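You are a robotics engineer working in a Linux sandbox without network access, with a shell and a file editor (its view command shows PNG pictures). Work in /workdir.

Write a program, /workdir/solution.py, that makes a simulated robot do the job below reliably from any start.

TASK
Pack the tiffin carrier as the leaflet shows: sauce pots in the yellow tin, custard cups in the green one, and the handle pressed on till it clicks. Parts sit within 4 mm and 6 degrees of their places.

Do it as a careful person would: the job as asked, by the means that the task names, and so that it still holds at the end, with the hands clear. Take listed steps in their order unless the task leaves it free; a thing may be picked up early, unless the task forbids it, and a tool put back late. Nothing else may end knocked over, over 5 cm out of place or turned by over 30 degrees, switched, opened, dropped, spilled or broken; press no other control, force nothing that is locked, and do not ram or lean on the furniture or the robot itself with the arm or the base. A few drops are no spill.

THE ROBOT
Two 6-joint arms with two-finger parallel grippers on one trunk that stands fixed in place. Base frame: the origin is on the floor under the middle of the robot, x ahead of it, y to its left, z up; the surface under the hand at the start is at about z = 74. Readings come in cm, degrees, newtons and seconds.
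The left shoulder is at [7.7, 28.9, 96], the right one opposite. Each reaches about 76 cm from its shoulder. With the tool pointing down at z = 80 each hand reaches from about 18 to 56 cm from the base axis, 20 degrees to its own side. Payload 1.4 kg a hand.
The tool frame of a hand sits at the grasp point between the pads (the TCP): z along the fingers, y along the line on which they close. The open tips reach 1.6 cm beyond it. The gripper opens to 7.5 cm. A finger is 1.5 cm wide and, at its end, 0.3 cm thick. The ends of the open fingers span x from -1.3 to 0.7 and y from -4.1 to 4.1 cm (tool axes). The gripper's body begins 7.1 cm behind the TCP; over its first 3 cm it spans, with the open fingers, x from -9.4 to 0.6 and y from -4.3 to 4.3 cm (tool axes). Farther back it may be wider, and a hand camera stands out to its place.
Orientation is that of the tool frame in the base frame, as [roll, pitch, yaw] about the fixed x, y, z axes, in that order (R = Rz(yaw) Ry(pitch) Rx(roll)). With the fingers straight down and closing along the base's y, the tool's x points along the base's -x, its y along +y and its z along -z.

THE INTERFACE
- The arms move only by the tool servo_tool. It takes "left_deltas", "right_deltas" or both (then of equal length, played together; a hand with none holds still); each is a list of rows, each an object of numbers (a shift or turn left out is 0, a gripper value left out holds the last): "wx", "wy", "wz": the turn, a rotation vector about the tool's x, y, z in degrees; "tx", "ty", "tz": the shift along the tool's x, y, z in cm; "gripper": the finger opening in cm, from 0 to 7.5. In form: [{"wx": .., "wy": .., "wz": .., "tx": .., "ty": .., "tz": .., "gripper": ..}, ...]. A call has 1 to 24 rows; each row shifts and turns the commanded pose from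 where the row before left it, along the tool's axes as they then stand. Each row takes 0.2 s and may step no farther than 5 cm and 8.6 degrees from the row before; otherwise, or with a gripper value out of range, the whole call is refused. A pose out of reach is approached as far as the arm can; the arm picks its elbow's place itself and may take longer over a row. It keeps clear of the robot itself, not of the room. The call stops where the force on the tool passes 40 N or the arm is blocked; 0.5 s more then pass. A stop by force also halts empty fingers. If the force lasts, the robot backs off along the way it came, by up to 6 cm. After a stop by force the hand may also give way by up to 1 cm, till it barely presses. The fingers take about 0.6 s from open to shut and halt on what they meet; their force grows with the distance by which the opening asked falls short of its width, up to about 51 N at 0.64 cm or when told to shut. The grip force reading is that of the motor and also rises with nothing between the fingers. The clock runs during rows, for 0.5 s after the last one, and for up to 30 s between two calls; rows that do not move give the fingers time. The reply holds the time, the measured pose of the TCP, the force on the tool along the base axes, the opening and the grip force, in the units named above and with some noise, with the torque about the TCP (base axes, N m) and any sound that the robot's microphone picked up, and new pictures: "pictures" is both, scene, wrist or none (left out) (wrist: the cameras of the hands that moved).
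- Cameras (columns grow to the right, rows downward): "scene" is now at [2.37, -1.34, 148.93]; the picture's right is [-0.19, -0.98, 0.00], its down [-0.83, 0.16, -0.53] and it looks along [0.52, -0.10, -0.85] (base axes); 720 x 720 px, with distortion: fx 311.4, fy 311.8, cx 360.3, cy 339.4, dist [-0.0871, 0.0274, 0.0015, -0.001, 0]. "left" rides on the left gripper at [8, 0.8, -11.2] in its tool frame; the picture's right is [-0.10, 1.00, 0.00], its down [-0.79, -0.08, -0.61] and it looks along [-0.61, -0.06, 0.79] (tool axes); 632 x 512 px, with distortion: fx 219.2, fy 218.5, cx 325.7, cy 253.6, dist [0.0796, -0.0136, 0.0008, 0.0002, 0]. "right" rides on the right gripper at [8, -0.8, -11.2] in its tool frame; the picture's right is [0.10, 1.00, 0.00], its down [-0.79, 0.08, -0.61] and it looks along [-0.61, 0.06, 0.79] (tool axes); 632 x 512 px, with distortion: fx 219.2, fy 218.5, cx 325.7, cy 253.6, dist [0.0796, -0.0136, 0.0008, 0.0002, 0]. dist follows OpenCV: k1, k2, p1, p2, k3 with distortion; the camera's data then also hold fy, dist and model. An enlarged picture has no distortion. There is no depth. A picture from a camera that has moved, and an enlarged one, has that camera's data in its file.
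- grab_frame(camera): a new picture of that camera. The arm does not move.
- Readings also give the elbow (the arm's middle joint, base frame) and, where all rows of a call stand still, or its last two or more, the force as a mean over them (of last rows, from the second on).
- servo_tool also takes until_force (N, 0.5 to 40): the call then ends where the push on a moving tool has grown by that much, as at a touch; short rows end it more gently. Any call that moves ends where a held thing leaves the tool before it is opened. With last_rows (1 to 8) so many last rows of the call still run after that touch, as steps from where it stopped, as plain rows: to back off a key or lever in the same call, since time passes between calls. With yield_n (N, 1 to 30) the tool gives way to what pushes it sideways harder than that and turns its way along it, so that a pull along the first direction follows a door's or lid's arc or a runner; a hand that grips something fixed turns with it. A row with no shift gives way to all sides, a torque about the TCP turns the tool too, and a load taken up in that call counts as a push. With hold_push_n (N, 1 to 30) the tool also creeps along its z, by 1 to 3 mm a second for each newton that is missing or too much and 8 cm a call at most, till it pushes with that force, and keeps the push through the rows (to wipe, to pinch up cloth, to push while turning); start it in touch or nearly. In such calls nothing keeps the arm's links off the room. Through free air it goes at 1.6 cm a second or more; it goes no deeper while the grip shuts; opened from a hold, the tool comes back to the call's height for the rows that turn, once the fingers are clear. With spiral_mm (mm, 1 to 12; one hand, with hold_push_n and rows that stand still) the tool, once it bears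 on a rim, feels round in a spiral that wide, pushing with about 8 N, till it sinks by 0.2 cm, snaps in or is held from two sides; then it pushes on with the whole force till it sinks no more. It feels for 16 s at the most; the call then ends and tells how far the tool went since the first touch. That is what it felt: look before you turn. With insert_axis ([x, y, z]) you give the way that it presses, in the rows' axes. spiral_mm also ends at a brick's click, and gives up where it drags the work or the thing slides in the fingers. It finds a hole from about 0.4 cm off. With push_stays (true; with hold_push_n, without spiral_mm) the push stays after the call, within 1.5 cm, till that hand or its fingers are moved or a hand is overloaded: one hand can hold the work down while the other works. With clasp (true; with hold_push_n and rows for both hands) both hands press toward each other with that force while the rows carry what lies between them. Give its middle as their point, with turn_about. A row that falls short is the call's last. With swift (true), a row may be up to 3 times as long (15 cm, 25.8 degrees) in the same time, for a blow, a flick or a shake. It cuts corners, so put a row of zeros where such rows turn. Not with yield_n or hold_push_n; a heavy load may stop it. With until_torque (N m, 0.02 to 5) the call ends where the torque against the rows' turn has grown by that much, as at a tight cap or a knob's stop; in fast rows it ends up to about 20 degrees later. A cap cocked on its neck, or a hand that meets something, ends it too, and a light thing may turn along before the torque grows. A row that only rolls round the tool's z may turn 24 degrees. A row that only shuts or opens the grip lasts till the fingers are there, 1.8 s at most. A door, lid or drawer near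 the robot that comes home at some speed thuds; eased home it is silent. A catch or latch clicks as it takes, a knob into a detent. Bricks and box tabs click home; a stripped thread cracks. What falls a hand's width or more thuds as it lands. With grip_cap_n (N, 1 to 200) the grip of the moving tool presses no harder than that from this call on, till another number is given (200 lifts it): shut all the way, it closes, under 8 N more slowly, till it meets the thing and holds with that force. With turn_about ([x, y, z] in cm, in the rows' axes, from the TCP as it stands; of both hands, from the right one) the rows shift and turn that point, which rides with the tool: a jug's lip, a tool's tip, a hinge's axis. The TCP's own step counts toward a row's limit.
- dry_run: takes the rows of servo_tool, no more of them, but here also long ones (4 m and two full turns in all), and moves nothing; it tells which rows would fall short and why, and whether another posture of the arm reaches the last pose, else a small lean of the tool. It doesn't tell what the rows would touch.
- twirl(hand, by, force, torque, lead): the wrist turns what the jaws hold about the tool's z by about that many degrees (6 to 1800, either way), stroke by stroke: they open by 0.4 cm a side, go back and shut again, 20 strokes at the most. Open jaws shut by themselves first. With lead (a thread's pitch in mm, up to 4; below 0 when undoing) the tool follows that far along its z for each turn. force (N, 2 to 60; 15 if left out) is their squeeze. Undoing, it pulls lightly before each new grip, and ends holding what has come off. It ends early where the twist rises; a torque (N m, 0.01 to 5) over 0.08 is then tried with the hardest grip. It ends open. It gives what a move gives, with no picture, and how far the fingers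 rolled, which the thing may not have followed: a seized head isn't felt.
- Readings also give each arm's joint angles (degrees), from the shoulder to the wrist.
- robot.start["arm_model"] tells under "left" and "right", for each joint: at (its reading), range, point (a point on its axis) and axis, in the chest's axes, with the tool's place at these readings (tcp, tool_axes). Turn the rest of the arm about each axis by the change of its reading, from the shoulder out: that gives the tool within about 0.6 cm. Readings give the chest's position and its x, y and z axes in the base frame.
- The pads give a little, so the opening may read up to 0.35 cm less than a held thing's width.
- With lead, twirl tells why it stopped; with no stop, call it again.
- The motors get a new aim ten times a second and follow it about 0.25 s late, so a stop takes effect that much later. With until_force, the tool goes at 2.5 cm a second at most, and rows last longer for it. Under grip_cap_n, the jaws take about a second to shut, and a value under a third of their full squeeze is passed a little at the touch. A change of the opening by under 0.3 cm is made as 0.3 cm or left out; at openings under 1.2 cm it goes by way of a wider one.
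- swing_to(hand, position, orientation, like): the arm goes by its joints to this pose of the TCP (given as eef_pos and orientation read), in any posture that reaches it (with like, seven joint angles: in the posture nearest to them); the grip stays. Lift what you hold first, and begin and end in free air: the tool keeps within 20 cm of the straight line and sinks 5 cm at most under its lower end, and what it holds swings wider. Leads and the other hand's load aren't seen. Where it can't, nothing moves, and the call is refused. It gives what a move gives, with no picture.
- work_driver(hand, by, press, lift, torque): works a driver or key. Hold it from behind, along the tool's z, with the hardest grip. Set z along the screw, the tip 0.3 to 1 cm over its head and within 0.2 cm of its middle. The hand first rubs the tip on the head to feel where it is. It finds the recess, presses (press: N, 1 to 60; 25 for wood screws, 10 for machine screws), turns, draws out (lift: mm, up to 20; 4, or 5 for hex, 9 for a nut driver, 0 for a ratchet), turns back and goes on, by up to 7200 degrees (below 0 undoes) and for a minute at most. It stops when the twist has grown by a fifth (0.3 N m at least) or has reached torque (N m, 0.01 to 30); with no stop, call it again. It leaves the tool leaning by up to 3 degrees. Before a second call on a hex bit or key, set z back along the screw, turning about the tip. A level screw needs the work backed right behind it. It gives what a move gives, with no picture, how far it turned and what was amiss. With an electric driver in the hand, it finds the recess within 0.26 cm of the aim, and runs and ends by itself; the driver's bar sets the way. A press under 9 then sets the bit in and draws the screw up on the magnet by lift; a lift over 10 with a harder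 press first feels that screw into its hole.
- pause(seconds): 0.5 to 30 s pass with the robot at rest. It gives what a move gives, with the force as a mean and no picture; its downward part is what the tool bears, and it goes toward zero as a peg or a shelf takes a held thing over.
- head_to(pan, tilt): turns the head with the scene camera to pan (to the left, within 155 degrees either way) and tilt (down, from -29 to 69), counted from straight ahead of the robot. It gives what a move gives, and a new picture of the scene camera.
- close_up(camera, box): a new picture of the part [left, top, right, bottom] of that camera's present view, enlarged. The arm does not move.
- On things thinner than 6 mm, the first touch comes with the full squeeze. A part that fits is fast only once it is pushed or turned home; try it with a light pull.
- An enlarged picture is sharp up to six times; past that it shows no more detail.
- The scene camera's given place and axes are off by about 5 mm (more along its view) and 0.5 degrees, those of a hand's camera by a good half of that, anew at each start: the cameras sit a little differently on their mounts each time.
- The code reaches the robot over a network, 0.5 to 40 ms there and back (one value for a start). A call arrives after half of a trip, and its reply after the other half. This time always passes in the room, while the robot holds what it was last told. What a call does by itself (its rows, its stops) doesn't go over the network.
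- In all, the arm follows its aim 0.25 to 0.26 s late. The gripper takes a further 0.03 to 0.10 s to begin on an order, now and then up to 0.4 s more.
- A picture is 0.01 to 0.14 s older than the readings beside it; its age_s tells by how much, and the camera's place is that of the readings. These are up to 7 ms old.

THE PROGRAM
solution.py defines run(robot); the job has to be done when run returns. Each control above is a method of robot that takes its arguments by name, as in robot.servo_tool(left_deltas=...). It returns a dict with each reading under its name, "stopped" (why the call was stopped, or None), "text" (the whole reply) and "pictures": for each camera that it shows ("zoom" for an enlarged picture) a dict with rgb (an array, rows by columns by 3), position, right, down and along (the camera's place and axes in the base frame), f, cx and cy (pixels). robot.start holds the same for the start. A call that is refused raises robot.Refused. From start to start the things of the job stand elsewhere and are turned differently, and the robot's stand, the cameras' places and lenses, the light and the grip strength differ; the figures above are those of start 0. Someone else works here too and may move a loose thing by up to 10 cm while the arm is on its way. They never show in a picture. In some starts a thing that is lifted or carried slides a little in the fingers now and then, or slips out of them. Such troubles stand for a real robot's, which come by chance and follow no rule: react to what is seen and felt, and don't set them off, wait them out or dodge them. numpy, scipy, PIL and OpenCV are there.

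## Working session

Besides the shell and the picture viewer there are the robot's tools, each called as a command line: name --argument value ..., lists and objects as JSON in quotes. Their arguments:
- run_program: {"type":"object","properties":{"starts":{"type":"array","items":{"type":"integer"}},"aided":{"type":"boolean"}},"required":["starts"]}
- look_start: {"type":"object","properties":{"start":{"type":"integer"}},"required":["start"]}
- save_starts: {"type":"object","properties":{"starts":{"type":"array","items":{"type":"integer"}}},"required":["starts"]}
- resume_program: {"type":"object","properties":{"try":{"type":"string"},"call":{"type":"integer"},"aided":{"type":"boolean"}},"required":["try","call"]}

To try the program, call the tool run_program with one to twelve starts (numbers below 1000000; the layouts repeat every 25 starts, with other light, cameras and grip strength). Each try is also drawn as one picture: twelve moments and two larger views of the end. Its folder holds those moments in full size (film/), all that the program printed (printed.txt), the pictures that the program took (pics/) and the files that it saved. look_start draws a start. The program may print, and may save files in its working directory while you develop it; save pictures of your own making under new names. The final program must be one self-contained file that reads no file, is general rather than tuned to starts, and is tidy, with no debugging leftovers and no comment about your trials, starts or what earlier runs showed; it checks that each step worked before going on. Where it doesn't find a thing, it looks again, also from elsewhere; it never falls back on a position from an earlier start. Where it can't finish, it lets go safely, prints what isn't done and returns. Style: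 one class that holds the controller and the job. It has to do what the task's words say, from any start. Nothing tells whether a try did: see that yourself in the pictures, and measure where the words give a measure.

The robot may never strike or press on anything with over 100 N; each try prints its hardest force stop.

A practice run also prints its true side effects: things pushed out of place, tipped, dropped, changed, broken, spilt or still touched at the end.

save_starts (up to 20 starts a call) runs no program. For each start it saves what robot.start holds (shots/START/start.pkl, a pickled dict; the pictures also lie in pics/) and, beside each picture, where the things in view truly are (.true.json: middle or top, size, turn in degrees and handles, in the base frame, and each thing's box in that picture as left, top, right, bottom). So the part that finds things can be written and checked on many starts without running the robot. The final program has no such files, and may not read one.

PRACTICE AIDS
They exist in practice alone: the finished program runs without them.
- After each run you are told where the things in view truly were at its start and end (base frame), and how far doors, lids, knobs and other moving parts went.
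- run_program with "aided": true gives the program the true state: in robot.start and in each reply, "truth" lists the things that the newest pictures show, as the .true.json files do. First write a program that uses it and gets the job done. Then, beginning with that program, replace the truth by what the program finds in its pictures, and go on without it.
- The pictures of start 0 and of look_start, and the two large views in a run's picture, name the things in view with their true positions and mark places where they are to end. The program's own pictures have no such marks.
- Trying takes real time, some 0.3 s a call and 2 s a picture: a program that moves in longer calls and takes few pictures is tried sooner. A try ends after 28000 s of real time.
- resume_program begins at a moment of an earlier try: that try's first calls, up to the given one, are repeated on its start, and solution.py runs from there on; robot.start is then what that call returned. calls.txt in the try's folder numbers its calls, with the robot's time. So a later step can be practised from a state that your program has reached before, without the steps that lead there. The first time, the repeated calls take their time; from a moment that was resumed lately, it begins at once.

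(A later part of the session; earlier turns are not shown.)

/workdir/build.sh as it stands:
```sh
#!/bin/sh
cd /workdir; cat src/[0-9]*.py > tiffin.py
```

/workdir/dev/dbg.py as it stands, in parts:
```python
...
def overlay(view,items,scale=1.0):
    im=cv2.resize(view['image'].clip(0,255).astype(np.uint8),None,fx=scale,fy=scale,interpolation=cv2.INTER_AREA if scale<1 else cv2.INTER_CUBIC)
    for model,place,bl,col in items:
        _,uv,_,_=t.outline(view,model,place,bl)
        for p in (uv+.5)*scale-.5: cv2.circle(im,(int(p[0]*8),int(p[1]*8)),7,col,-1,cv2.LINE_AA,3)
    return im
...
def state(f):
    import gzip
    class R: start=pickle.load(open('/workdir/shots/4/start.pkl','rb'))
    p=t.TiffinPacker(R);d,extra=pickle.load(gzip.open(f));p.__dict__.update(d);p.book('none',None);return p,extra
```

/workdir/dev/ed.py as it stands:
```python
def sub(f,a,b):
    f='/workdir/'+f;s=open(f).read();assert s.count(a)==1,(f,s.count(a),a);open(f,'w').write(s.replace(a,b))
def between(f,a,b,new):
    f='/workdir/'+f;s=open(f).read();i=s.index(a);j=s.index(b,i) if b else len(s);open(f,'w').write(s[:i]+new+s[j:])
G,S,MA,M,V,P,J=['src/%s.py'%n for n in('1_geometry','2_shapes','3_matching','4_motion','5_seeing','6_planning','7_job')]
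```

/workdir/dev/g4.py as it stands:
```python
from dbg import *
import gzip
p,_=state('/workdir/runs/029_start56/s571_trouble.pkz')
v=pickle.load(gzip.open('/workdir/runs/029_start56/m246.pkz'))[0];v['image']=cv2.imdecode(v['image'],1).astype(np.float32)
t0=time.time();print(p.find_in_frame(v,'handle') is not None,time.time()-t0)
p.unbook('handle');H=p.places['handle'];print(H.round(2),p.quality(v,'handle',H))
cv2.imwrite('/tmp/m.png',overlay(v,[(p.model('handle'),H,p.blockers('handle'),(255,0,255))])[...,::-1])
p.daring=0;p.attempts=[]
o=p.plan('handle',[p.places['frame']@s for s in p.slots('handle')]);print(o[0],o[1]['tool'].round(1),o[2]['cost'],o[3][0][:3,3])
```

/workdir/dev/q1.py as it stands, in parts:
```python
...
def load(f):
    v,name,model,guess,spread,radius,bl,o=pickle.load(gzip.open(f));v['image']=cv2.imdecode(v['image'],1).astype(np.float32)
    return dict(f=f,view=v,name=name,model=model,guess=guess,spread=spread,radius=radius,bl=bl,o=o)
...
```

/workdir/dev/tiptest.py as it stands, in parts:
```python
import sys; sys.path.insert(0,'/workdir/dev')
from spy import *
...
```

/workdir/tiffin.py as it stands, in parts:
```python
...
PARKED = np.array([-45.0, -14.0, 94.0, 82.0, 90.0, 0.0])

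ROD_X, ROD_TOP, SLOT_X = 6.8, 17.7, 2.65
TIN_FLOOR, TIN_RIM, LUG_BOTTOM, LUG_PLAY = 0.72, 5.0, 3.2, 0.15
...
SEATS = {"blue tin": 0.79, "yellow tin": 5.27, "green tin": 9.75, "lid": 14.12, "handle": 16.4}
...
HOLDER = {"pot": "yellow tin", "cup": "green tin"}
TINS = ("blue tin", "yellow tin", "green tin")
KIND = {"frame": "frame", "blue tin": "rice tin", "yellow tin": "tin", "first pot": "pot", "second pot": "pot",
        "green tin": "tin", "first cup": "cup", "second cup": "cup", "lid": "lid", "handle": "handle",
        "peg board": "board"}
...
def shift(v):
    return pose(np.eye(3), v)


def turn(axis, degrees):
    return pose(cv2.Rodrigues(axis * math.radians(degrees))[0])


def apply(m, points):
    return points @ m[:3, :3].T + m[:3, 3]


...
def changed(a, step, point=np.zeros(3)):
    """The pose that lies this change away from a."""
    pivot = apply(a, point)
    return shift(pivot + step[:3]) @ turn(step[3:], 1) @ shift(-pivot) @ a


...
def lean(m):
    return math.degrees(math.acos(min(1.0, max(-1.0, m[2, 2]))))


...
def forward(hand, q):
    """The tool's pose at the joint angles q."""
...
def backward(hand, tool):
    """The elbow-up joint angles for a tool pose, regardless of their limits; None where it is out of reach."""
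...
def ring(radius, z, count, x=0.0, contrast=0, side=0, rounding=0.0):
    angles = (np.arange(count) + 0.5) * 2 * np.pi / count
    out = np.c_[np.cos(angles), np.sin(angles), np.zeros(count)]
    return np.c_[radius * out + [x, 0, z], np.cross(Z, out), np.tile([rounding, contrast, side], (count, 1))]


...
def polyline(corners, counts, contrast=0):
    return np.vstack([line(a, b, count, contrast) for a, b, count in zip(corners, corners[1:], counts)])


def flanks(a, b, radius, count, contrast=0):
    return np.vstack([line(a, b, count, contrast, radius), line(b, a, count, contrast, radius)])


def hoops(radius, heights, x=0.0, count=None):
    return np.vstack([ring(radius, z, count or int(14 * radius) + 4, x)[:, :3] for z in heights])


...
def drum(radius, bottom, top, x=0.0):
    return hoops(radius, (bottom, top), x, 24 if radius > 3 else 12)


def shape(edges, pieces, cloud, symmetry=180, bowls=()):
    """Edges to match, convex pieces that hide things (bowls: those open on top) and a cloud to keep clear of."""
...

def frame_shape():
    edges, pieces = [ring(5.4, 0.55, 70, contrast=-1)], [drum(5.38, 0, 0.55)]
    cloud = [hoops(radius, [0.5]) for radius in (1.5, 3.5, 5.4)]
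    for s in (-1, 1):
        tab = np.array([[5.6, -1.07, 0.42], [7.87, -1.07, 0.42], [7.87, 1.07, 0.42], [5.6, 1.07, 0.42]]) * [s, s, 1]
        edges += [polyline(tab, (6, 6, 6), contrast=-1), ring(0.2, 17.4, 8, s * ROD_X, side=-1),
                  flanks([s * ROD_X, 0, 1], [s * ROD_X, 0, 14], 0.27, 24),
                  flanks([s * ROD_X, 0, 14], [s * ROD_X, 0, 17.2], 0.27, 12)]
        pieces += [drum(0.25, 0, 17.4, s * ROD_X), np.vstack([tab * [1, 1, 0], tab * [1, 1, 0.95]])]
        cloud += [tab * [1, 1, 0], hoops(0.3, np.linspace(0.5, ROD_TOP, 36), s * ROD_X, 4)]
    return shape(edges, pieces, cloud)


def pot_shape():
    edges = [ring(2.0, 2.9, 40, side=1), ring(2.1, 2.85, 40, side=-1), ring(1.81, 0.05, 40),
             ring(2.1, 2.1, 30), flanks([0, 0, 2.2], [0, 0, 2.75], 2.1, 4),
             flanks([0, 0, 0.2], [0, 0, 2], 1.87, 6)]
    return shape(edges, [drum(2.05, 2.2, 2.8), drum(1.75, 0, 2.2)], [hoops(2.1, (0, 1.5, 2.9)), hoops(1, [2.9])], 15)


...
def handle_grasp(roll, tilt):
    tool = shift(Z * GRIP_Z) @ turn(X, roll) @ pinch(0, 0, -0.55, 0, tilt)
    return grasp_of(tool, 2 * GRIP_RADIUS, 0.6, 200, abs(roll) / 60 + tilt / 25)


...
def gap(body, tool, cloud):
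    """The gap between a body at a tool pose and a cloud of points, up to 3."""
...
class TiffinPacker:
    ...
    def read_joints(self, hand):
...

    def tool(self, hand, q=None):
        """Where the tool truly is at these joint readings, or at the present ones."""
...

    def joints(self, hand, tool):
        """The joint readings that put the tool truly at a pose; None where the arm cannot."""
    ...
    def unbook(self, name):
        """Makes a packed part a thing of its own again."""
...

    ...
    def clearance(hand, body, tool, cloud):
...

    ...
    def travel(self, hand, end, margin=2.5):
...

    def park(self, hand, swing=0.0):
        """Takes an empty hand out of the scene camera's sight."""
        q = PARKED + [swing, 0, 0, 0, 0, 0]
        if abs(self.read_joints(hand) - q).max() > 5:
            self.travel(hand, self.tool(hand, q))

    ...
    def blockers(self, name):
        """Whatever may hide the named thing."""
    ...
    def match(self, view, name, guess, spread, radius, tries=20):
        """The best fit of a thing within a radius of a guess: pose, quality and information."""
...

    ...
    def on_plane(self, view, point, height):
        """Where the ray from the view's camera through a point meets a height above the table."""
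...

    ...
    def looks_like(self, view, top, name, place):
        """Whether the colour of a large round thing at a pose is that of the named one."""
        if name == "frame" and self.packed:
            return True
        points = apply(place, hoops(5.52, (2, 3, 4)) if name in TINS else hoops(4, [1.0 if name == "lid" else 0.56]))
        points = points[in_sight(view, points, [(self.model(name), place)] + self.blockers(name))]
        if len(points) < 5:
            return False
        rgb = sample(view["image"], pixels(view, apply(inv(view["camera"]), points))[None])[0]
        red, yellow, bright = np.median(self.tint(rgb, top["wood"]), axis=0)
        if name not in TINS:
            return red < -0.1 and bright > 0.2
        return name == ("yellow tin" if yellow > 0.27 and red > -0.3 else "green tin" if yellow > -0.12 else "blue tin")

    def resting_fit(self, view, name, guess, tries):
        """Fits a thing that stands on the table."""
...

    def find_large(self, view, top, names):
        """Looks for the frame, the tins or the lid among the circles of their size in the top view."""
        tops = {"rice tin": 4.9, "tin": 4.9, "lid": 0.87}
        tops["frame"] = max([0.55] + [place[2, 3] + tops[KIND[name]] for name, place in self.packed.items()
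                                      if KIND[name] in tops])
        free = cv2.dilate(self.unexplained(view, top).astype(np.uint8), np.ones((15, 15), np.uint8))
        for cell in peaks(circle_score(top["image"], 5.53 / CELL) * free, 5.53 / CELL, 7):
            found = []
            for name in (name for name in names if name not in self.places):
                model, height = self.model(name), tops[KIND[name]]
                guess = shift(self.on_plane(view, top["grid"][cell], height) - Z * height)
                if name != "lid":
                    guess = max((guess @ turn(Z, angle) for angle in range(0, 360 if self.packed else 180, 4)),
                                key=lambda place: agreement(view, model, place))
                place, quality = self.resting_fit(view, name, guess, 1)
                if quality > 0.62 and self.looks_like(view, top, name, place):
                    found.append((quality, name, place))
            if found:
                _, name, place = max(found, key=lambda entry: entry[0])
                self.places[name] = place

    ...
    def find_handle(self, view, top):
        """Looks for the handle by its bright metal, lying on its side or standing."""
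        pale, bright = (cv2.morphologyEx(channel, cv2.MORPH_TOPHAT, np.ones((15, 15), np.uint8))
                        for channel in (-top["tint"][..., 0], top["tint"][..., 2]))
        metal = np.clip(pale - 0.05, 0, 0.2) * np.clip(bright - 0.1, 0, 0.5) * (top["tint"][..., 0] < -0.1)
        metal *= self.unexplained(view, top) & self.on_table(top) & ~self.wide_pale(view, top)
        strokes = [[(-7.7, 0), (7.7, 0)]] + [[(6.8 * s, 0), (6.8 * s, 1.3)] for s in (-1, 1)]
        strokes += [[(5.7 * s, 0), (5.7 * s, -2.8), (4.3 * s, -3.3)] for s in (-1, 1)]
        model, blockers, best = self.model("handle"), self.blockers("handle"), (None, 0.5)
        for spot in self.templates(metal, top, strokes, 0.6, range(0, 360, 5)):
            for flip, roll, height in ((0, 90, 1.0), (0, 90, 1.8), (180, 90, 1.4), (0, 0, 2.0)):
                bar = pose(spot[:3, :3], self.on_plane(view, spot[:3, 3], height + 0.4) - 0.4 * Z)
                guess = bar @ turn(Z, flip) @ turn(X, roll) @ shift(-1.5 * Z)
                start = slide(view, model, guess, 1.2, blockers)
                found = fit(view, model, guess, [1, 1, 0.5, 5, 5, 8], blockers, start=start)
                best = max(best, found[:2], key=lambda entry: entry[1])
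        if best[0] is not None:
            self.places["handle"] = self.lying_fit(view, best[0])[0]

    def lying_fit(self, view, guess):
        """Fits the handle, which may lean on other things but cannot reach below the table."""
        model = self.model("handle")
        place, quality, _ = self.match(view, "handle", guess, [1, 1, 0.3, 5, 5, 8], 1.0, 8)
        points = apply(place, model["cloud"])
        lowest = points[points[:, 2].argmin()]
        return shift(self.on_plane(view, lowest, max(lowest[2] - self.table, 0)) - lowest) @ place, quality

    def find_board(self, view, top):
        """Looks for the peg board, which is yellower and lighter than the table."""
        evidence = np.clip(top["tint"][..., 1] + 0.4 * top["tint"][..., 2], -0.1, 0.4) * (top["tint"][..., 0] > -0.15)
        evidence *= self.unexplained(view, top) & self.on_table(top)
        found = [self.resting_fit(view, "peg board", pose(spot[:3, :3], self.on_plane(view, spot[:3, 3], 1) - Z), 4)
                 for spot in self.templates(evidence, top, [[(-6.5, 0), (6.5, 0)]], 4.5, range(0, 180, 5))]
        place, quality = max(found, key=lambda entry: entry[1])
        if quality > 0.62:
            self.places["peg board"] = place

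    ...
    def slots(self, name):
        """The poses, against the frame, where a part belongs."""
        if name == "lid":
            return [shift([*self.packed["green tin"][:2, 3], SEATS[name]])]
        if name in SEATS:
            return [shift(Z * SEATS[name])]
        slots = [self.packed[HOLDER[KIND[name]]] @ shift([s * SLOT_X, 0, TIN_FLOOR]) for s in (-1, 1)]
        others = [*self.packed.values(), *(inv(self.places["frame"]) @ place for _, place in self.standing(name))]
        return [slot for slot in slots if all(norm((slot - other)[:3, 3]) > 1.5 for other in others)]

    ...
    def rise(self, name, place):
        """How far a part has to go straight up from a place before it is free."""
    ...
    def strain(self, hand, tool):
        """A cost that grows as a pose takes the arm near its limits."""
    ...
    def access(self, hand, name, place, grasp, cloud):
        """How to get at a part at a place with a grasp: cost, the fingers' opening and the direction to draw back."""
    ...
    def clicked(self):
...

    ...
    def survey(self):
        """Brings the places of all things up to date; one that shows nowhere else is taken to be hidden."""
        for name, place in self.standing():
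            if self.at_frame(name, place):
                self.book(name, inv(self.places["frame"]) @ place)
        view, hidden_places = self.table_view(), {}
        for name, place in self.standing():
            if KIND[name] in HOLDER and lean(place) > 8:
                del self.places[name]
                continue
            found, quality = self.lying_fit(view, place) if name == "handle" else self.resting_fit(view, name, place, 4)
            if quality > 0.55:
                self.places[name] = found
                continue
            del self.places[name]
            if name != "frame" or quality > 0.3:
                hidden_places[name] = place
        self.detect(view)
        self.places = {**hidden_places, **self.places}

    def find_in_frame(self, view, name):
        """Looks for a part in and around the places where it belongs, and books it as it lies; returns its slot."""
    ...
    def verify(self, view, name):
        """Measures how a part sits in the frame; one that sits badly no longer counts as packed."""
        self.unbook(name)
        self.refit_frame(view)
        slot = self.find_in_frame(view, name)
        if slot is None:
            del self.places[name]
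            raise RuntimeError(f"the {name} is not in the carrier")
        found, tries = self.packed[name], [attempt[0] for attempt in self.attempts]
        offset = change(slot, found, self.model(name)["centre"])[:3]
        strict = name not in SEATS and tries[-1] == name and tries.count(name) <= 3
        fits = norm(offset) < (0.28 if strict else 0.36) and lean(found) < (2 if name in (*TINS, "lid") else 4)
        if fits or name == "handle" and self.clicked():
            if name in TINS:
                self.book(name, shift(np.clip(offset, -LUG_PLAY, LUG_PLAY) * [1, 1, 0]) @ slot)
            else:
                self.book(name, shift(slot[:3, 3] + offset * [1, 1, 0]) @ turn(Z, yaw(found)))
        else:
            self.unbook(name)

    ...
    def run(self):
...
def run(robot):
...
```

```bash
cd /workdir; cat > /tmp/e.py <<'EOF'
import sys; sys.path.insert(0,'/workdir/dev')
from ed import *
between(S,"def frame_shape():","def pot_shape():",'''def frame_shape():
    edges, pieces = [ring(5.4, PLATE, 70, contrast=-1)], [drum(5.38, 0, PLATE)]
    cloud = [hoops(radius, [PLATE]) for radius in (1.5, 3.5, 5.4)]
    for s in (-1, 1):
        tab = np.array([[5.6, -1.07, 0.62], [7.87, -1.07, 0.62], [7.87, 1.07, 0.62], [5.6, 1.07, 0.62]]) * [s, s, 1]
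        edges += [polyline(tab, (6, 6, 6), contrast=-1), ring(0.2, 17.6, 8, s * ROD_X, side=-1),
                  flanks([s * ROD_X, 0, 1.2], [s * ROD_X, 0, 14], 0.27, 24),
                  flanks([s * ROD_X, 0, 14], [s * ROD_X, 0, 17.3], 0.27, 12)]
        pieces += [drum(0.25, 0, 17.6, s * ROD_X), np.vstack([tab * [1, 1, 0], tab * [1, 1, 0.95]])]
        cloud += [tab * [1, 1, 0], hoops(0.3, np.linspace(0.5, ROD_TOP, 36), s * ROD_X, 4)]
    return shape(edges, pieces, cloud)


''')
sub(G,"ROD_X, ROD_TOP, SLOT_X = 6.8, 17.7, 2.65","BASE_TOP, ROD_X, ROD_TOP, SLOT_X = 0.76, 6.8, 17.7, 2.65")
s=open('/workdir/'+S).read().replace('PLATE','BASE_TOP');open('/workdir/'+S,'w').write(s)
sub(V,'''tops["frame"] = max([0.55] + [place[2, 3] + tops[KIND[name]] for name, place in self.packed.items()
                                      if KIND[name] in tops])''','''tops["frame"] = max([BASE_TOP] + [place[2, 3] + tops[KIND[name]] for name, place in self.packed.items()
                                          if KIND[name] in tops])''')
sub(V,'''        points = apply(place, hoops(5.52, (2, 3, 4)) if name in TINS else hoops(4, [1.0 if name == "lid" else 0.56]))
''','''        height = 1.0 if name == "lid" else BASE_TOP
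        points = apply(place, hoops(5.52, (2, 3, 4)) if name in TINS else hoops(4, [height]))
''')
between(V,"    def lying_fit(self","    def find_board(",'''    def lying_fit(self, camera, guess):
        """Fits the handle in a close-up; it may lean on other things but cannot reach below the table."""
        model = self.model("handle")
        view = self.view(camera, apply(guess, model["cloud"]), 1.5)
        guesses = [changed(guess, np.r_[0, 0, 0, roll * guess[:3, 0]], model["centre"]) for roll in (0, -12, 12)]
        place, quality, _ = max((self.match(view, "handle", rolled, [1, 1, 0.3, 5, 5, 8], 1.0, 8)
                                 for rolled in guesses), key=lambda found: found[1])
        points = apply(place, model["cloud"])
        lowest = points[points[:, 2].argmin()]
        return shift(self.on_plane(view, lowest, max(lowest[2] - self.table, 0)) - lowest) @ place, quality

''')
sub(V,'self.lying_fit(view, best[0])[0]','self.lying_fit(view["name"], best[0])[0]')
sub(J,'''            found, quality = self.lying_fit(view, place) if name == "handle" else self.resting_fit(view, name, place, 4)
''','''            found, quality = (self.lying_fit("scene", place) if name == "handle"
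                              else self.resting_fit(view, name, place, 4))
''')
EOF
python3 /tmp/e.py; ./build.sh; grep -n PLATE tiffin.py; ls start0 start0/pics
```

```text
26:PLATE_FRONT, PLATE_TOP, COLUMN_RADIUS = 15.5, 85.5, 6.5
802:        return min(np.maximum(x - PLATE_FRONT, z - PLATE_TOP).min(), column.min())
start0:
pics

start0/pics:
000_left.json
000_left.png
000_right.json
000_right.png
000_scene.json
000_scene.png
```

View /workdir/start0/pics/000_scene.png

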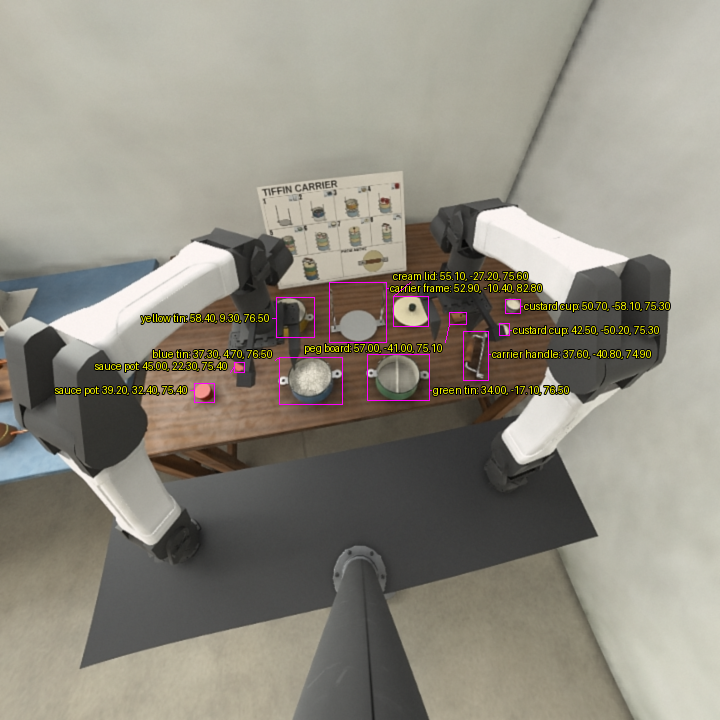

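```bash
cd /workdir; ./ctx 035_start27 36 42 | cut -c1-150;  ./ctx 035_start27 395 440 | grep -v "fit#.*scene frame" | cut -c1-130
```

```text
 36 36s travel right [42.2 -6.3 89.5] rest [0.1 -0.3 0.9 -0.6 -1.4 -0. ] q [32. 37. 77. 56. 91. 8.]
 38 37s settle 1 from [0.1 -0.3 0.23 -0.63 -1.44 -0.02] to [0. -0.1 -0. -0.16 -0.56 -0.21]
 39 38s straight rest [-0.04 -0.01 -0.16 0.18 0.04 0.06] open 0.54 grip 49.9
 TEXT right hand out of reach, approached as far as the arm can: row 1 (row 1: the arm can't take that pose from this posture; short by 0.0 
 40 40s TROUBLE the right arm was stopped: row 1 (row 1: the arm can't take that pose from this posture; short by 0.0 cm and 4.0 degrees)
 42 48s travel right [21.4 -46.4 107.6] rest [-1. -0.1 -1.9 -0.9 0.1 -0.7] q [-44. -10. 86. 87. 90. 1.]
397 467s fit#174 hand frame q0.60 d [0.02 -0.01 0.07 -0.04 -0.05 -0.02] 
397 467s fit#175 scene green tin q0.90 d [-0.01 -0.02 0.02 0.06 0.04 -0.01] [0.1 0.7 0.2] 1
397 467s MISS [-0.66 -0.33 -0.68] [-0.66 -0.33 -0.86] z 18.4
403 474s settle 6 from [-0.66 -0.33 -0.76 0.24 1.55 0.02] to [-0.8 -0.46 -1.12 -1.07 2.47 -0.11]
406 474s fit#177 hand frame q0.66 d [-0.02 -0.03 0.04 0.16 0.04 0.05] 
406 474s fit#178 scene green tin q0.91 d [0. 0.02 0.04 -0.03 0.17 0.03] [0.1 0.7 0.3] 1
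406 474s MISS [-0.79 -0.48 -1.15] [-0.81 -0.49 -1.16] z 18.4
412 480s settle 6 from [-0.8 -0.49 -1.14 -1.04 2.48 -0.12] to [-0.64 -0.34 -0.96 -0.9 1.99 -0.14]
415 480s fit#180 hand frame q0.64 d [0.04 -0.04 0.06 0.22 0.15 0.04] 
415 480s fit#181 scene green tin q0.89 d [0.04 0.02 0.02 0. 0.12 0.02] [0.1 0.7 0.3] 1
415 480s MISS [-0.59 -0.38 -0.98] [-0.63 -0.39 -0.99] z 18.4
421 487s settle 6 from [-0.61 -0.38 -0.97 -0.85 1.95 -0.17] to [-0.76 -0.51 -1.04 -1.11 2.49 -0.27]
424 487s fit#183 hand frame q0.62 d [-0.15 0.11 0.06 0.18 0.01 -0. ] 
424 487s fit#184 scene green tin q0.90 d [0.04 0.02 -0.01 -0.04 0.18 0.02] [0.1 0.7 0.3] 1
424 487s MISS [-0.83 -0.42 -1.06] [-0.87 -0.44 -1.08] z 18.4
430 495s settle 6 from [-0.85 -0.42 -1.05 -1.02 2.59 -0.21] to [-0.87 -0.44 -1.44 -1.24 2.81 -0.13]
433 495s fit#186 hand frame q0.65 d [-0. 0.01 0.09 0.06 -0.16 -0.04] 
433 495s fit#187 scene green tin q0.91 d [-0.03 0.02 0.04 -0.04 0.09 0.03] [0.1 0.7 0.3] 1
433 495s MISS [-0.86 -0.43 -1.42] [-0.89 -0.45 -1.42] z 18.4
439 502s settle 6 from [-0.87 -0.44 -1.4 -1.2 2.75 -0.15] to [-0.56 -0.27 -0.85 -0.89 1.67 -0.18]
439 502s TROUBLE the green tin does not come into line with its place
440 503s straight rest [-0.93 -0.4 -0.97 -1.09 2.47 0.01] open 0.26 grip 50.1
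```

```bash
cd /workdir; grep "out of reach" runs/*/log.txt | cut -c1-260 | sort | uniq -c | sort -rn | head -20; python3 - <<'EOF'
import pickle,numpy as np
np.set_printoptions(precision=1,suppress=True,linewidth=200)
for n,h,held,L,b,path,a in pickle.load(open('/workdir/runs/035_start27/moves.pkl','rb')):
    if h=='right' and (n<48 or n in range(100,108) or 385<n<404 or 436<n<460): print(n,held,L,'read',a[2],'lead',a[0]-a[2],'way',a[1].astype(int),'miss',path[-1]-a[2])
EOF
```

```text
      1 runs/035_start27/log.txt:   TEXT right hand out of reach, approached as far as the arm can: row 1 (row 1: the arm can't take that pose from this posture; short by 0.0 cm and 4.0 degrees)
      1 runs/026_start9/log.txt:   TEXT right hand out of reach, approached as far as the arm can: row 19 (row 19: joint 4 at its end (1 is at the shoulder); short by 0.5 cm and 0.0 degrees)
      1 runs/026_start10/log.txt:   TEXT left hand out of reach, approached as far as the arm can: row 2 (row 2: the arm would meet the robot's body; short by 0.7 cm and 1.0 degrees)
      1 runs/023_start2/log.txt:   TEXT right hand out of reach, approached as far as the arm can: row 2 (row 2: the arm would meet the robot's body; short by 0.4 cm and 0.0 degrees)
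      1 runs/023_start2/log.txt:   TEXT right hand out of reach, approached as far as the arm can: row 1 (row 1: the arm would meet the robot's body; short by 0.6 cm and 1.0 degrees)
      1 runs/023_start2/log.txt:   TEXT right hand out of reach, approached as far as the arm can: row 1 (row 1: the arm would meet the robot's body; short by 0.6 cm and 0.0 degrees)
3 None 10 read [-45.3 -15.4  93.6  81.2  89.3  -0.5] lead [-0.4 -0.3  0.4  0.9 -0.5  0.5] way [-1 -1  1  1 -1  1] miss [0.3 1.4 0.4 0.8 0.7 0.5]
23 None 15 read [  6.4  -5.6 126.3  54.4  90.3   0.4] lead [-0.2  0.8  0.6 -0.8  0.4 -0.1] way [ 1  1  1 -1  1  1] miss [-0.5 -0.3  0.3 -0.1 -0.3 -0.4]
26 None 16 read [ 27.6  37.8  60.9  69.7  85.  -17.1] lead [ 0.3  1.2 -1.2  0.7 -0.7 -0.7] way [ 1  1 -1  1 -1 -1] miss [ 0.5  0.7 -0.1  0.1  0.2  0.4]
28 None 2 read [ 27.6  39.6  61.1  68.3  84.2 -17.6] lead [ 0.4  1.2  0.7 -0.8 -0.5 -0.2] way [ 1  1  1 -1 -1 -1] miss [ 0.1 -0.   0.1 -0.2  0.1  0.5]
30 None 9 read [ 28.2  43.9  65.   60.3  84.3 -16.5] lead [ 0.4  0.9  1.2 -1.2  0.7  0.7] way [ 1  1  1 -1  1  1] miss [ 0.  -0.3  0.5 -0.3  0.  -0.1]
32 None 1 read [ 28.2  44.5  64.7  60.2  84.5 -16.3] lead [ 0.4  0.9 -0.6 -1.1  0.6  0.4] way [ 1  1 -1 -1  1  1] miss [-0.1 -0.  -0.   0.1 -0.1 -0.2]
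34 frame 3 read [ 28.2  44.6  62.6  63.9  84.1 -16.2] lead [ 0.3 -1.7 -1.5 -0.3  1.   0.3] way [ 1 -1 -1  1  1  1] miss [ 0.  -0.4 -0.8 -0.9  0.5 -0. ]
36 frame 9 read [31.7 36.7 76.7 56.2 91.   7.6] lead [ 0.5 -3.1  0.5 -1.2  2.3  0.1] way [ 1 -1  1 -1  1  1] miss [ 0.1 -1.4  0.2  0.3  1.3 -0.2]
38 frame 1 read [31.7 36.1 77.3 55.8 91.8  7.3] lead [ 0.4 -2.8 -0.1 -0.8  2.6 -0.9] way [ 1 -1  1 -1  1 -1] miss [-0.1  0.3 -0.5  0.4  0.3  0. ]
39 frame 3 read [31.8 36.  78.9 53.9 92.5  7.5] lead [ 0.4 -2.9  0.5 -1.3  2.4  0.1] way [ 1 -1  1 -1  1  1] miss [-0.  -0.1  0.5 -0.5 -0.2 -0.1]
42 None 31 read [-43.7 -10.3  86.3  86.5  89.6   0.8] lead [-1.9 -3.7  7.7 -3.2 -0.8 -1.8] way [-1 -1  1  1 -1 -1] miss [-1.3 -3.7  7.7 -4.5  0.4 -0.8]
101 None 4 read [-44.9 -14.2  94.   81.9  90.2   0. ] lead [-1.8 -3.2  7.1 -4.6  0.4 -1.7] way [-1 -1  1 -1  1 -1] miss [-0.1  0.2  0.   0.1 -0.2 -0. ]
389 green tin 1 read [22.3 44.3 46.6 83.6 89.4 -2. ] lead [ 0.7 -3.3 10.1 -6.9  0.6  0.8] way [1 1 1 1 1 1] miss [ 0.  -0.1  2.1 -0.1  0.  -0.1]
390 green tin 1 read [22.4 44.3 46.5 83.7 89.4 -2. ] lead [ 0.7 -3.4 10.1 -7.   0.6  0.8] way [1 1 1 1 1 1] miss [-0.  -0.1  2.1 -0.1 -0.  -0. ]
391 green tin 1 read [22.4 44.4 46.5 83.7 89.4 -2. ] lead [ 0.7 -3.4 10.  -7.   0.6  0.8] way [1 1 1 1 1 1] miss [-0. -0.  2.  0. -0. -0.]
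392 green tin 1 read [22.4 44.3 46.6 83.6 89.4 -2. ] lead [ 0.7 -3.4  9.9 -6.9  0.6  0.8] way [1 1 1 1 1 1] miss [-0.   0.   1.9  0.  -0.  -0. ]
393 green tin 1 read [22.4 44.3 46.5 83.6 89.4 -2. ] lead [ 0.7 -3.4 10.  -6.9  0.7  0.8] way [1 1 1 1 1 1] miss [-0.  -0.   2.  -0.   0.1 -0. ]
394 green tin 1 read [22.4 44.5 46.1 83.9 89.5 -2. ] lead [ 0.7 -3.6 10.4 -7.2  0.8  0.8] way [1 1 1 1 1 1] miss [-0.  -0.2  2.4 -0.2  0.1 -0. ]
398 green tin 1 read [22.4 44.1 46.5 83.5 89.5 -2. ] lead [ 0.7 -6.2  9.8 -6.8  0.8  0.8] way [ 1 -1  1  1  1  1] miss [0.  0.2 1.8 0.4 0.  0. ]
399 green tin 1 read [22.  42.6 47.1 82.2 89.1 -2.5] lead [ 0.1 -5.4 10.9 -7.7 -0.8 -0. ] way [-1 -1  1 -1 -1 -1] miss [-0.   0.7  2.9  0.3 -0.5  0.3]
400 green tin 2 read [22.1 43.4 47.1 82.7 88.2 -2.3] lead [ 0.  -2.9 10.9 -6.6 -0.4  1.2] way [-1  1  1  1 -1  1] miss [-0.  -0.1  2.9 -0.2  0.4  0.1]
401 green tin 1 read [22.1 43.1 47.6 82.3 88.6 -1.8] lead [ 0.  -5.3 10.4 -7.7  0.8  0.8] way [-1 -1  1 -1  1  1] miss [-0.   0.2  2.4  0.2  0.  -0.4]
402 green tin 1 read [21.9 43.4 47.3 82.6 88.6 -2.4] lead [ 0.2 -2.7 10.7 -6.5  0.8 -0.2] way [-1  1  1  1  1 -1] miss [ 0.1 -0.1  2.7 -0.1  0.   0.2]
403 green tin 1 read [22.2 43.3 47.4 82.5 88.6 -2.2] lead [ 0.7 -5.4 10.6 -7.7  0.8  0.9] way [ 1 -1  1 -1  1  1] miss [-0.1 -0.   2.6  0.1 -0.  -0. ]
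437 green tin 1 read [22.  42.8 48.7 82.  88.2 -2.2] lead [ 0.1 -2.8  9.8 -5.9 -0.3  1.1] way [-1  1  1  1 -1  1] miss [ 0.   0.2  1.8  0.2  0.2 -0. ]
438 green tin 1 read [22.  42.8 48.7 82.2 88.2 -2.4] lead [ 0.1 -2.8 10.2 -6.1 -0.3 -0. ] way [-1  1  1  1 -1 -1] miss [-0.   0.   2.2 -0.2  0.   0. ]
439 green tin 1 read [22.  42.9 48.7 82.3 88.2 -2.4] lead [ 0.1 -2.8  9.9 -6.2 -0.3 -0. ] way [-1  1  1  1 -1 -1] miss [-0.   0.   1.9 -0.1 -0.   0. ]
440 green tin 3 read [22.  45.2 39.  87.  88.2 -2.4] lead [ 0.1 -3.5 10.  -6.3 -0.3 -0. ] way [-1  1 -1  1 -1 -1] miss [ 0.  -0.7  3.5 -0.1  0.  -0. ]
443 green tin 30 read [ 50.3  46.6  75.8  51.1  87.3 -10.6] lead [ 1.   1.3  4.1 -5.1 -0.3  0.5] way [ 1  1  1 -1 -1 -1] miss [ 0.2  5.2 -5.4  2.4 -0.   0.5]
445 green tin 3 read [50.4 53.4 73.2 49.2 87.3 -9.6] lead [ 1.   1.7  1.5 -4.4 -0.3  1.2] way [ 1  1 -1 -1 -1  1] miss [ 0.1  0.4 -1.1  0.8 -0.  -0.4]
446 green tin 1 read [ 50.4  53.7  72.1  49.2  87.1 -10.3] lead [ 1.   1.4  2.2 -4.4 -0.4  0.3] way [ 1  1 -1 -1 -1 -1] miss [-0.  -0.3  0.7 -0.  -0.1  0.2]
447 green tin 1 read [ 50.4  53.6  73.8  48.8  87.1 -10.1] lead [ 1.   1.5  2.5 -4.  -0.4  1.4] way [ 1  1  1 -1 -1  1] miss [-0.   0.1 -1.2  0.4 -0.   0.1]
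448 green tin 1 read [ 50.4  53.5  73.   48.6  87.  -10. ] lead [ 1.1 -1.7  2.  -3.7 -0.3  1.3] way [ 1 -1 -1 -1 -1  1] miss [ 0.  -0.4  0.3  0.2  0.1 -0.1]
449 green tin 2 read [50.4 54.1 72.9 49.1 87.4 -9.8] lead [ 1.1  1.7  1.7 -2.9  0.7  1.1] way [ 1  1 -1  1  1  1] miss [ 0.1  0.4 -0.3 -0.4 -0.2 -0.3]
451 None 9 read [50.3 50.1 66.7 58.9 87.3 -9.8] lead [ 1.2 -1.6  3.2 -3.6  0.7  1.1] way [ 1 -1 -1  1  1  1] miss [ 0.1 -0.2  1.1 -0.3  0.1  0.1]
453 None 36 read [-42.7 -11.8  90.5  81.4  91.1   2. ] lead [-1.8 -3.8  7.4 -3.1 -0.4 -0.9] way [-1 -1  1  1  1  1] miss [-2.3 -2.2  3.5  0.6 -1.1 -2. ]
458 None 36 read [ 47.4  38.8  84.   46.3  85.  -12.3] lead [ 1.1  1.6  4.3 -5.3 -0.3  0.3] way [ 1  1  1 -1 -1 -1] miss [ 2.3  3.5 -3.2 -1.   1.2  2.2]
```

```bash
cd /workdir/dev; cat > g7.py <<'EOF'
from dbg import *
import gzip,glob,re
for run,hand in(('035_start27','right'),('026_start9','right'),('026_start10','left'),('023_start2','right')):
    d='/workdir/runs/'+run;log=open(d+'/log.txt').read().split('\n')
    i=[k for k,l in enumerate(log) if 'out of reach' in l][0];n=int(log[i+1].split()[0]);print(run,n,log[i][-70:])
    mv=[m for m in pickle.load(open(d+'/moves.pkl','rb')) if m[1]==hand]
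    parks=[m for m in mv if abs(m[5][-1]-t.PARKED).max()<1]
    for m in [m for m in parks if m[0]<n][-2:]+[m for m in parks if m[0]>n][:3]: print('   ',m[0],'lead',(m[6][0]-m[6][2]).round(1))
    if run.endswith('27'):
        a=[m for m in mv if m[0]<n][-1][6];p=pickle.load(gzip.open(d+'/s040_trouble.pkz'))[0];r=p['arms'][hand]['aim'];print(a[0],a[2],r)
        Ob=t.forward(hand,a[0])@t.inv(t.forward(hand,r))
        m=[m for m in parks if m[0]>n][1][6];print('lead under (b)',t.backward(hand,Ob@t.forward(hand,m[0]))-m[2])
EOF
python3 g7.py
```

```text
035_start27 40 n't take that pose from this posture; short by 0.0 cm and 4.0 degrees)
    3 lead [-0.4 -0.3  0.4  0.9 -0.5  0.5]
    42 lead [-1.9 -3.7  7.7 -3.2 -0.8 -1.8]
    101 lead [-1.8 -3.2  7.1 -4.6  0.4 -1.7]
    170 lead [-2.1 -3.4  7.  -2.7 -1.  -1.9]
[32.18 33.08 79.38 52.57 94.87  7.55] [31.82 36.01 78.9  53.91 92.49  7.48] [31.72 36.1  78.87 54.06 92.47  7.48]
lead under (b) [-6.1  -6.83  9.86 -6.58 -4.43 -4.37]
026_start9 476  4 at its end (1 is at the shoulder); short by 0.5 cm and 0.0 degrees)
    431 lead [-0.  -1.   1.5 -0.1 -0.5  0.9]
    461 lead [ 0.1 -1.  -0.1  0.3 -0.1  0.2]
    484 lead [ 1.5 -0.6 -0.7  0.7  1.3  1. ]
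    532 lead [ 1.2 -1.   1.5  0.4  1.3  0.8]
    595 lead [1.1 0.1 0.  0.4 1.5 1.6]
026_start10 408  the arm would meet the robot's body; short by 0.7 cm and 1.0 degrees)
    284 lead [-0.4 -0.3 -1.2  0.5  0.7  0.7]
    400 lead [ 0.1 -0.  -1.1  0.5 -0.5 -0.1]
    411 lead [-3.1 -1.3  0.2  1.7 -1.1 -0.6]
    627 lead [-3.4 -1.2  0.   1.6 -1.2 -2. ]
    794 lead [-3.2 -1.  -0.2  1.9 -2.2 -1.9]
023_start2 298  the arm would meet the robot's body; short by 0.6 cm and 0.0 degrees)
    216 lead [-0.3 -1.   0.8  0.9 -0.5 -0.8]
    284 lead [-0.6 -1.   0.9  0.9  0.6  0.3]
    299 lead [ 0.2 -0.7 -2.4  2.1  0.2  0.6]
    310 lead [-0.2 -0.1 -2.9  2.5  0.1  0.4]
    319 lead [ 0.6 -0.  -2.5  2.   0.1  0.4]
```

```bash
cd /workdir; grep -n "park(" tiffin.py; cat > /tmp/e.py <<'EOF'
import sys; sys.path.insert(0,'/workdir/dev')
from ed import *
between(M,"    def park(self",None,'''    def park(self, hand):
        """Takes an empty hand out of the scene camera's sight; there an aim that has come adrift shows and is reset."""
        if abs(self.read_joints(hand) - PARKED).max() > 5:
            self.travel(hand, self.tool(hand, PARKED))
        if abs(self.arms[hand]["aim"] - self.read_joints(hand)).max() > 2.5:
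            self.arms[hand]["aim"] = self.read_joints(hand)

''')
sub(P,'''        """The poses, against the frame, where a part belongs."""''','''        """The poses, against the frame, where a part belongs; pots and cups go half way with their tin's play."""''')
sub(P,'''        slots = [self.packed[HOLDER[KIND[name]]] @ shift([s * SLOT_X, 0, TIN_FLOOR]) for s in (-1, 1)]
''','''        middle = self.packed[HOLDER[KIND[name]]][:3, 3] * [0.5, 0.5, 1]
        slots = [shift(middle + [s * SLOT_X, 0, TIN_FLOOR]) for s in (-1, 1)]
''')
sub(J,'''        strict = name not in SEATS and tries[-1] == name and tries.count(name) <= 3
        fits = norm(offset) < (0.28 if strict else 0.36) and lean(found) < (2 if name in (*TINS, "lid") else 4)
        if fits or name == "handle" and self.clicked():
''','''        strict = name != "handle" and tries[-1] == name and tries.count(name) <= 3
        most_offset = 0.27 if strict and name not in SEATS else 0.35
        most_lean = 1.2 if strict and name in SEATS else 3.5
        if norm(offset) < most_offset and lean(found) < most_lean or name == "handle" and self.clicked():
''')
EOF
python3 /tmp/e.py; ./build.sh; sed -n '/def park/,/def close_up/p' tiffin.py; cd dev; python3 g4.py 2>&1 | tail -3
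```

```text
879:    def park(self, hand, swing=0.0):
1445:            self.park("right" if hand == "left" else "left")
1450:                self.park(hand)
1668:            self.park(hand)
    def park(self, hand):
        """Takes an empty hand out of the scene camera's sight; there an aim that has come adrift shows and is reset."""
        if abs(self.read_joints(hand) - PARKED).max() > 5:
            self.travel(hand, self.tool(hand, PARKED))
        if abs(self.arms[hand]["aim"] - self.read_joints(hand)).max() > 2.5:
            self.arms[hand]["aim"] = self.read_joints(hand)

    # ------------------------------------------------------------ looking

    def close_up(self, camera, box):
  File "/workdir/tiffin.py", line 1359, in plan
    raise RuntimeError(f"no grasp brings the {name} to its place")
RuntimeError: no grasp brings the handle to its place
```

```bash
cd /workdir/dev; cat > g8.py <<'EOF'
from dbg import *
import gzip
p,_=state('/workdir/runs/029_start56/s571_trouble.pkz')
v=pickle.load(gzip.open('/workdir/runs/029_start56/m246.pkz'))[0];v['image']=cv2.imdecode(v['image'],1).astype(np.float32)
p.find_in_frame(v,'handle');p.unbook('handle');H=p.places['handle'];print((t.inv(p.places['frame'])@H).round(2),p.rise('handle',H))
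cv2.imwrite('/tmp/m.png',overlay(v,[(p.model('handle'),H,p.blockers('handle'),(255,0,255))])[...,::-1])
p.daring=0;p.attempts=[];cloud=p.cloud('handle')
for hand in t.SIDE:
  for roll in (-135,-120,-105,-90,-80,-70,70,80,90,105,120,135):
    for tilt in (0,15,30,45):
      g=t.handle_grasp(roll,tilt)
      for a in(0,180):
        place=H@t.turn(t.Z,a);tool=place@g['tool']
        if tool[2,2]>-.1: continue
        q=p.joints(hand,tool)
        if q is None: continue
        body=p.body(hand,3.2);own=t.apply(place,p.model('handle')['cloud'])
        print(hand,roll,tilt,'z%.2f q%s st%.1f/%.1f gap%.2f own%.2f c%.1f'%(tool[2,2],q.round(0).astype(int).tolist(),p.strain(hand,tool),p.strain(hand,t.shift(t.Z*p.rise('handle',H))@tool),p.clearance(hand,body,tool,cloud),t.gap(body,tool,own),p.access(hand,'handle',place,g,cloud)['cost']))
EOF
python3 g8.py
```

```text
[[ 0.99 -0.12 -0.09 -1.5 ]
 [-0.14 -0.59 -0.8   0.91]
 [ 0.04  0.8  -0.6  19.25]
 [ 0.    0.    0.    1.  ]] 3.625838068406793
right -135 0 z-0.99 q[19, 33, 75, 60, 89, -80] st0.2/0.2 gap-0.03 own-0.18 cinf
right -135 15 z-0.94 q[13, 31, 78, 58, 73, -86] st0.3/0.3 gap0.14 own-0.18 cinf
right -135 30 z-0.83 q[7, 32, 79, 58, 57, -93] st0.6/0.6 gap0.24 own-0.18 cinf
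right -135 45 z-0.67 q[1, 35, 78, 62, 41, -101] st1.0/1.0 gap0.32 own-0.18 cinf
right -120 15 z-0.95 q[13, 51, 45, 87, 71, -88] stinf/inf gap0.41 own-0.11 cinf
right -120 30 z-0.84 q[7, 50, 48, 87, 57, -94] stinf/inf gap0.48 own-0.24 cinf
right 120 0 z-0.99 q[8, 50, 48, 86, 87, 88] stinf/inf gap0.43 own-0.07 cinf
right 135 0 z-0.99 q[8, 31, 79, 58, 87, 88] st0.3/0.3 gap0.29 own-0.18 cinf
right 135 15 z-0.97 q[14, 32, 76, 62, 103, 95] st0.4/0.4 gap0.09 own-0.18 cinf
right 135 30 z-0.88 q[20, 36, 70, 69, 118, 103] st0.6/0.7 gap0.07 own-0.18 cinf
right 135 45 z-0.73 q[26, 44, 62, 81, 132, 113] st2.3/inf gap-0.11 own-0.18 cinf
```

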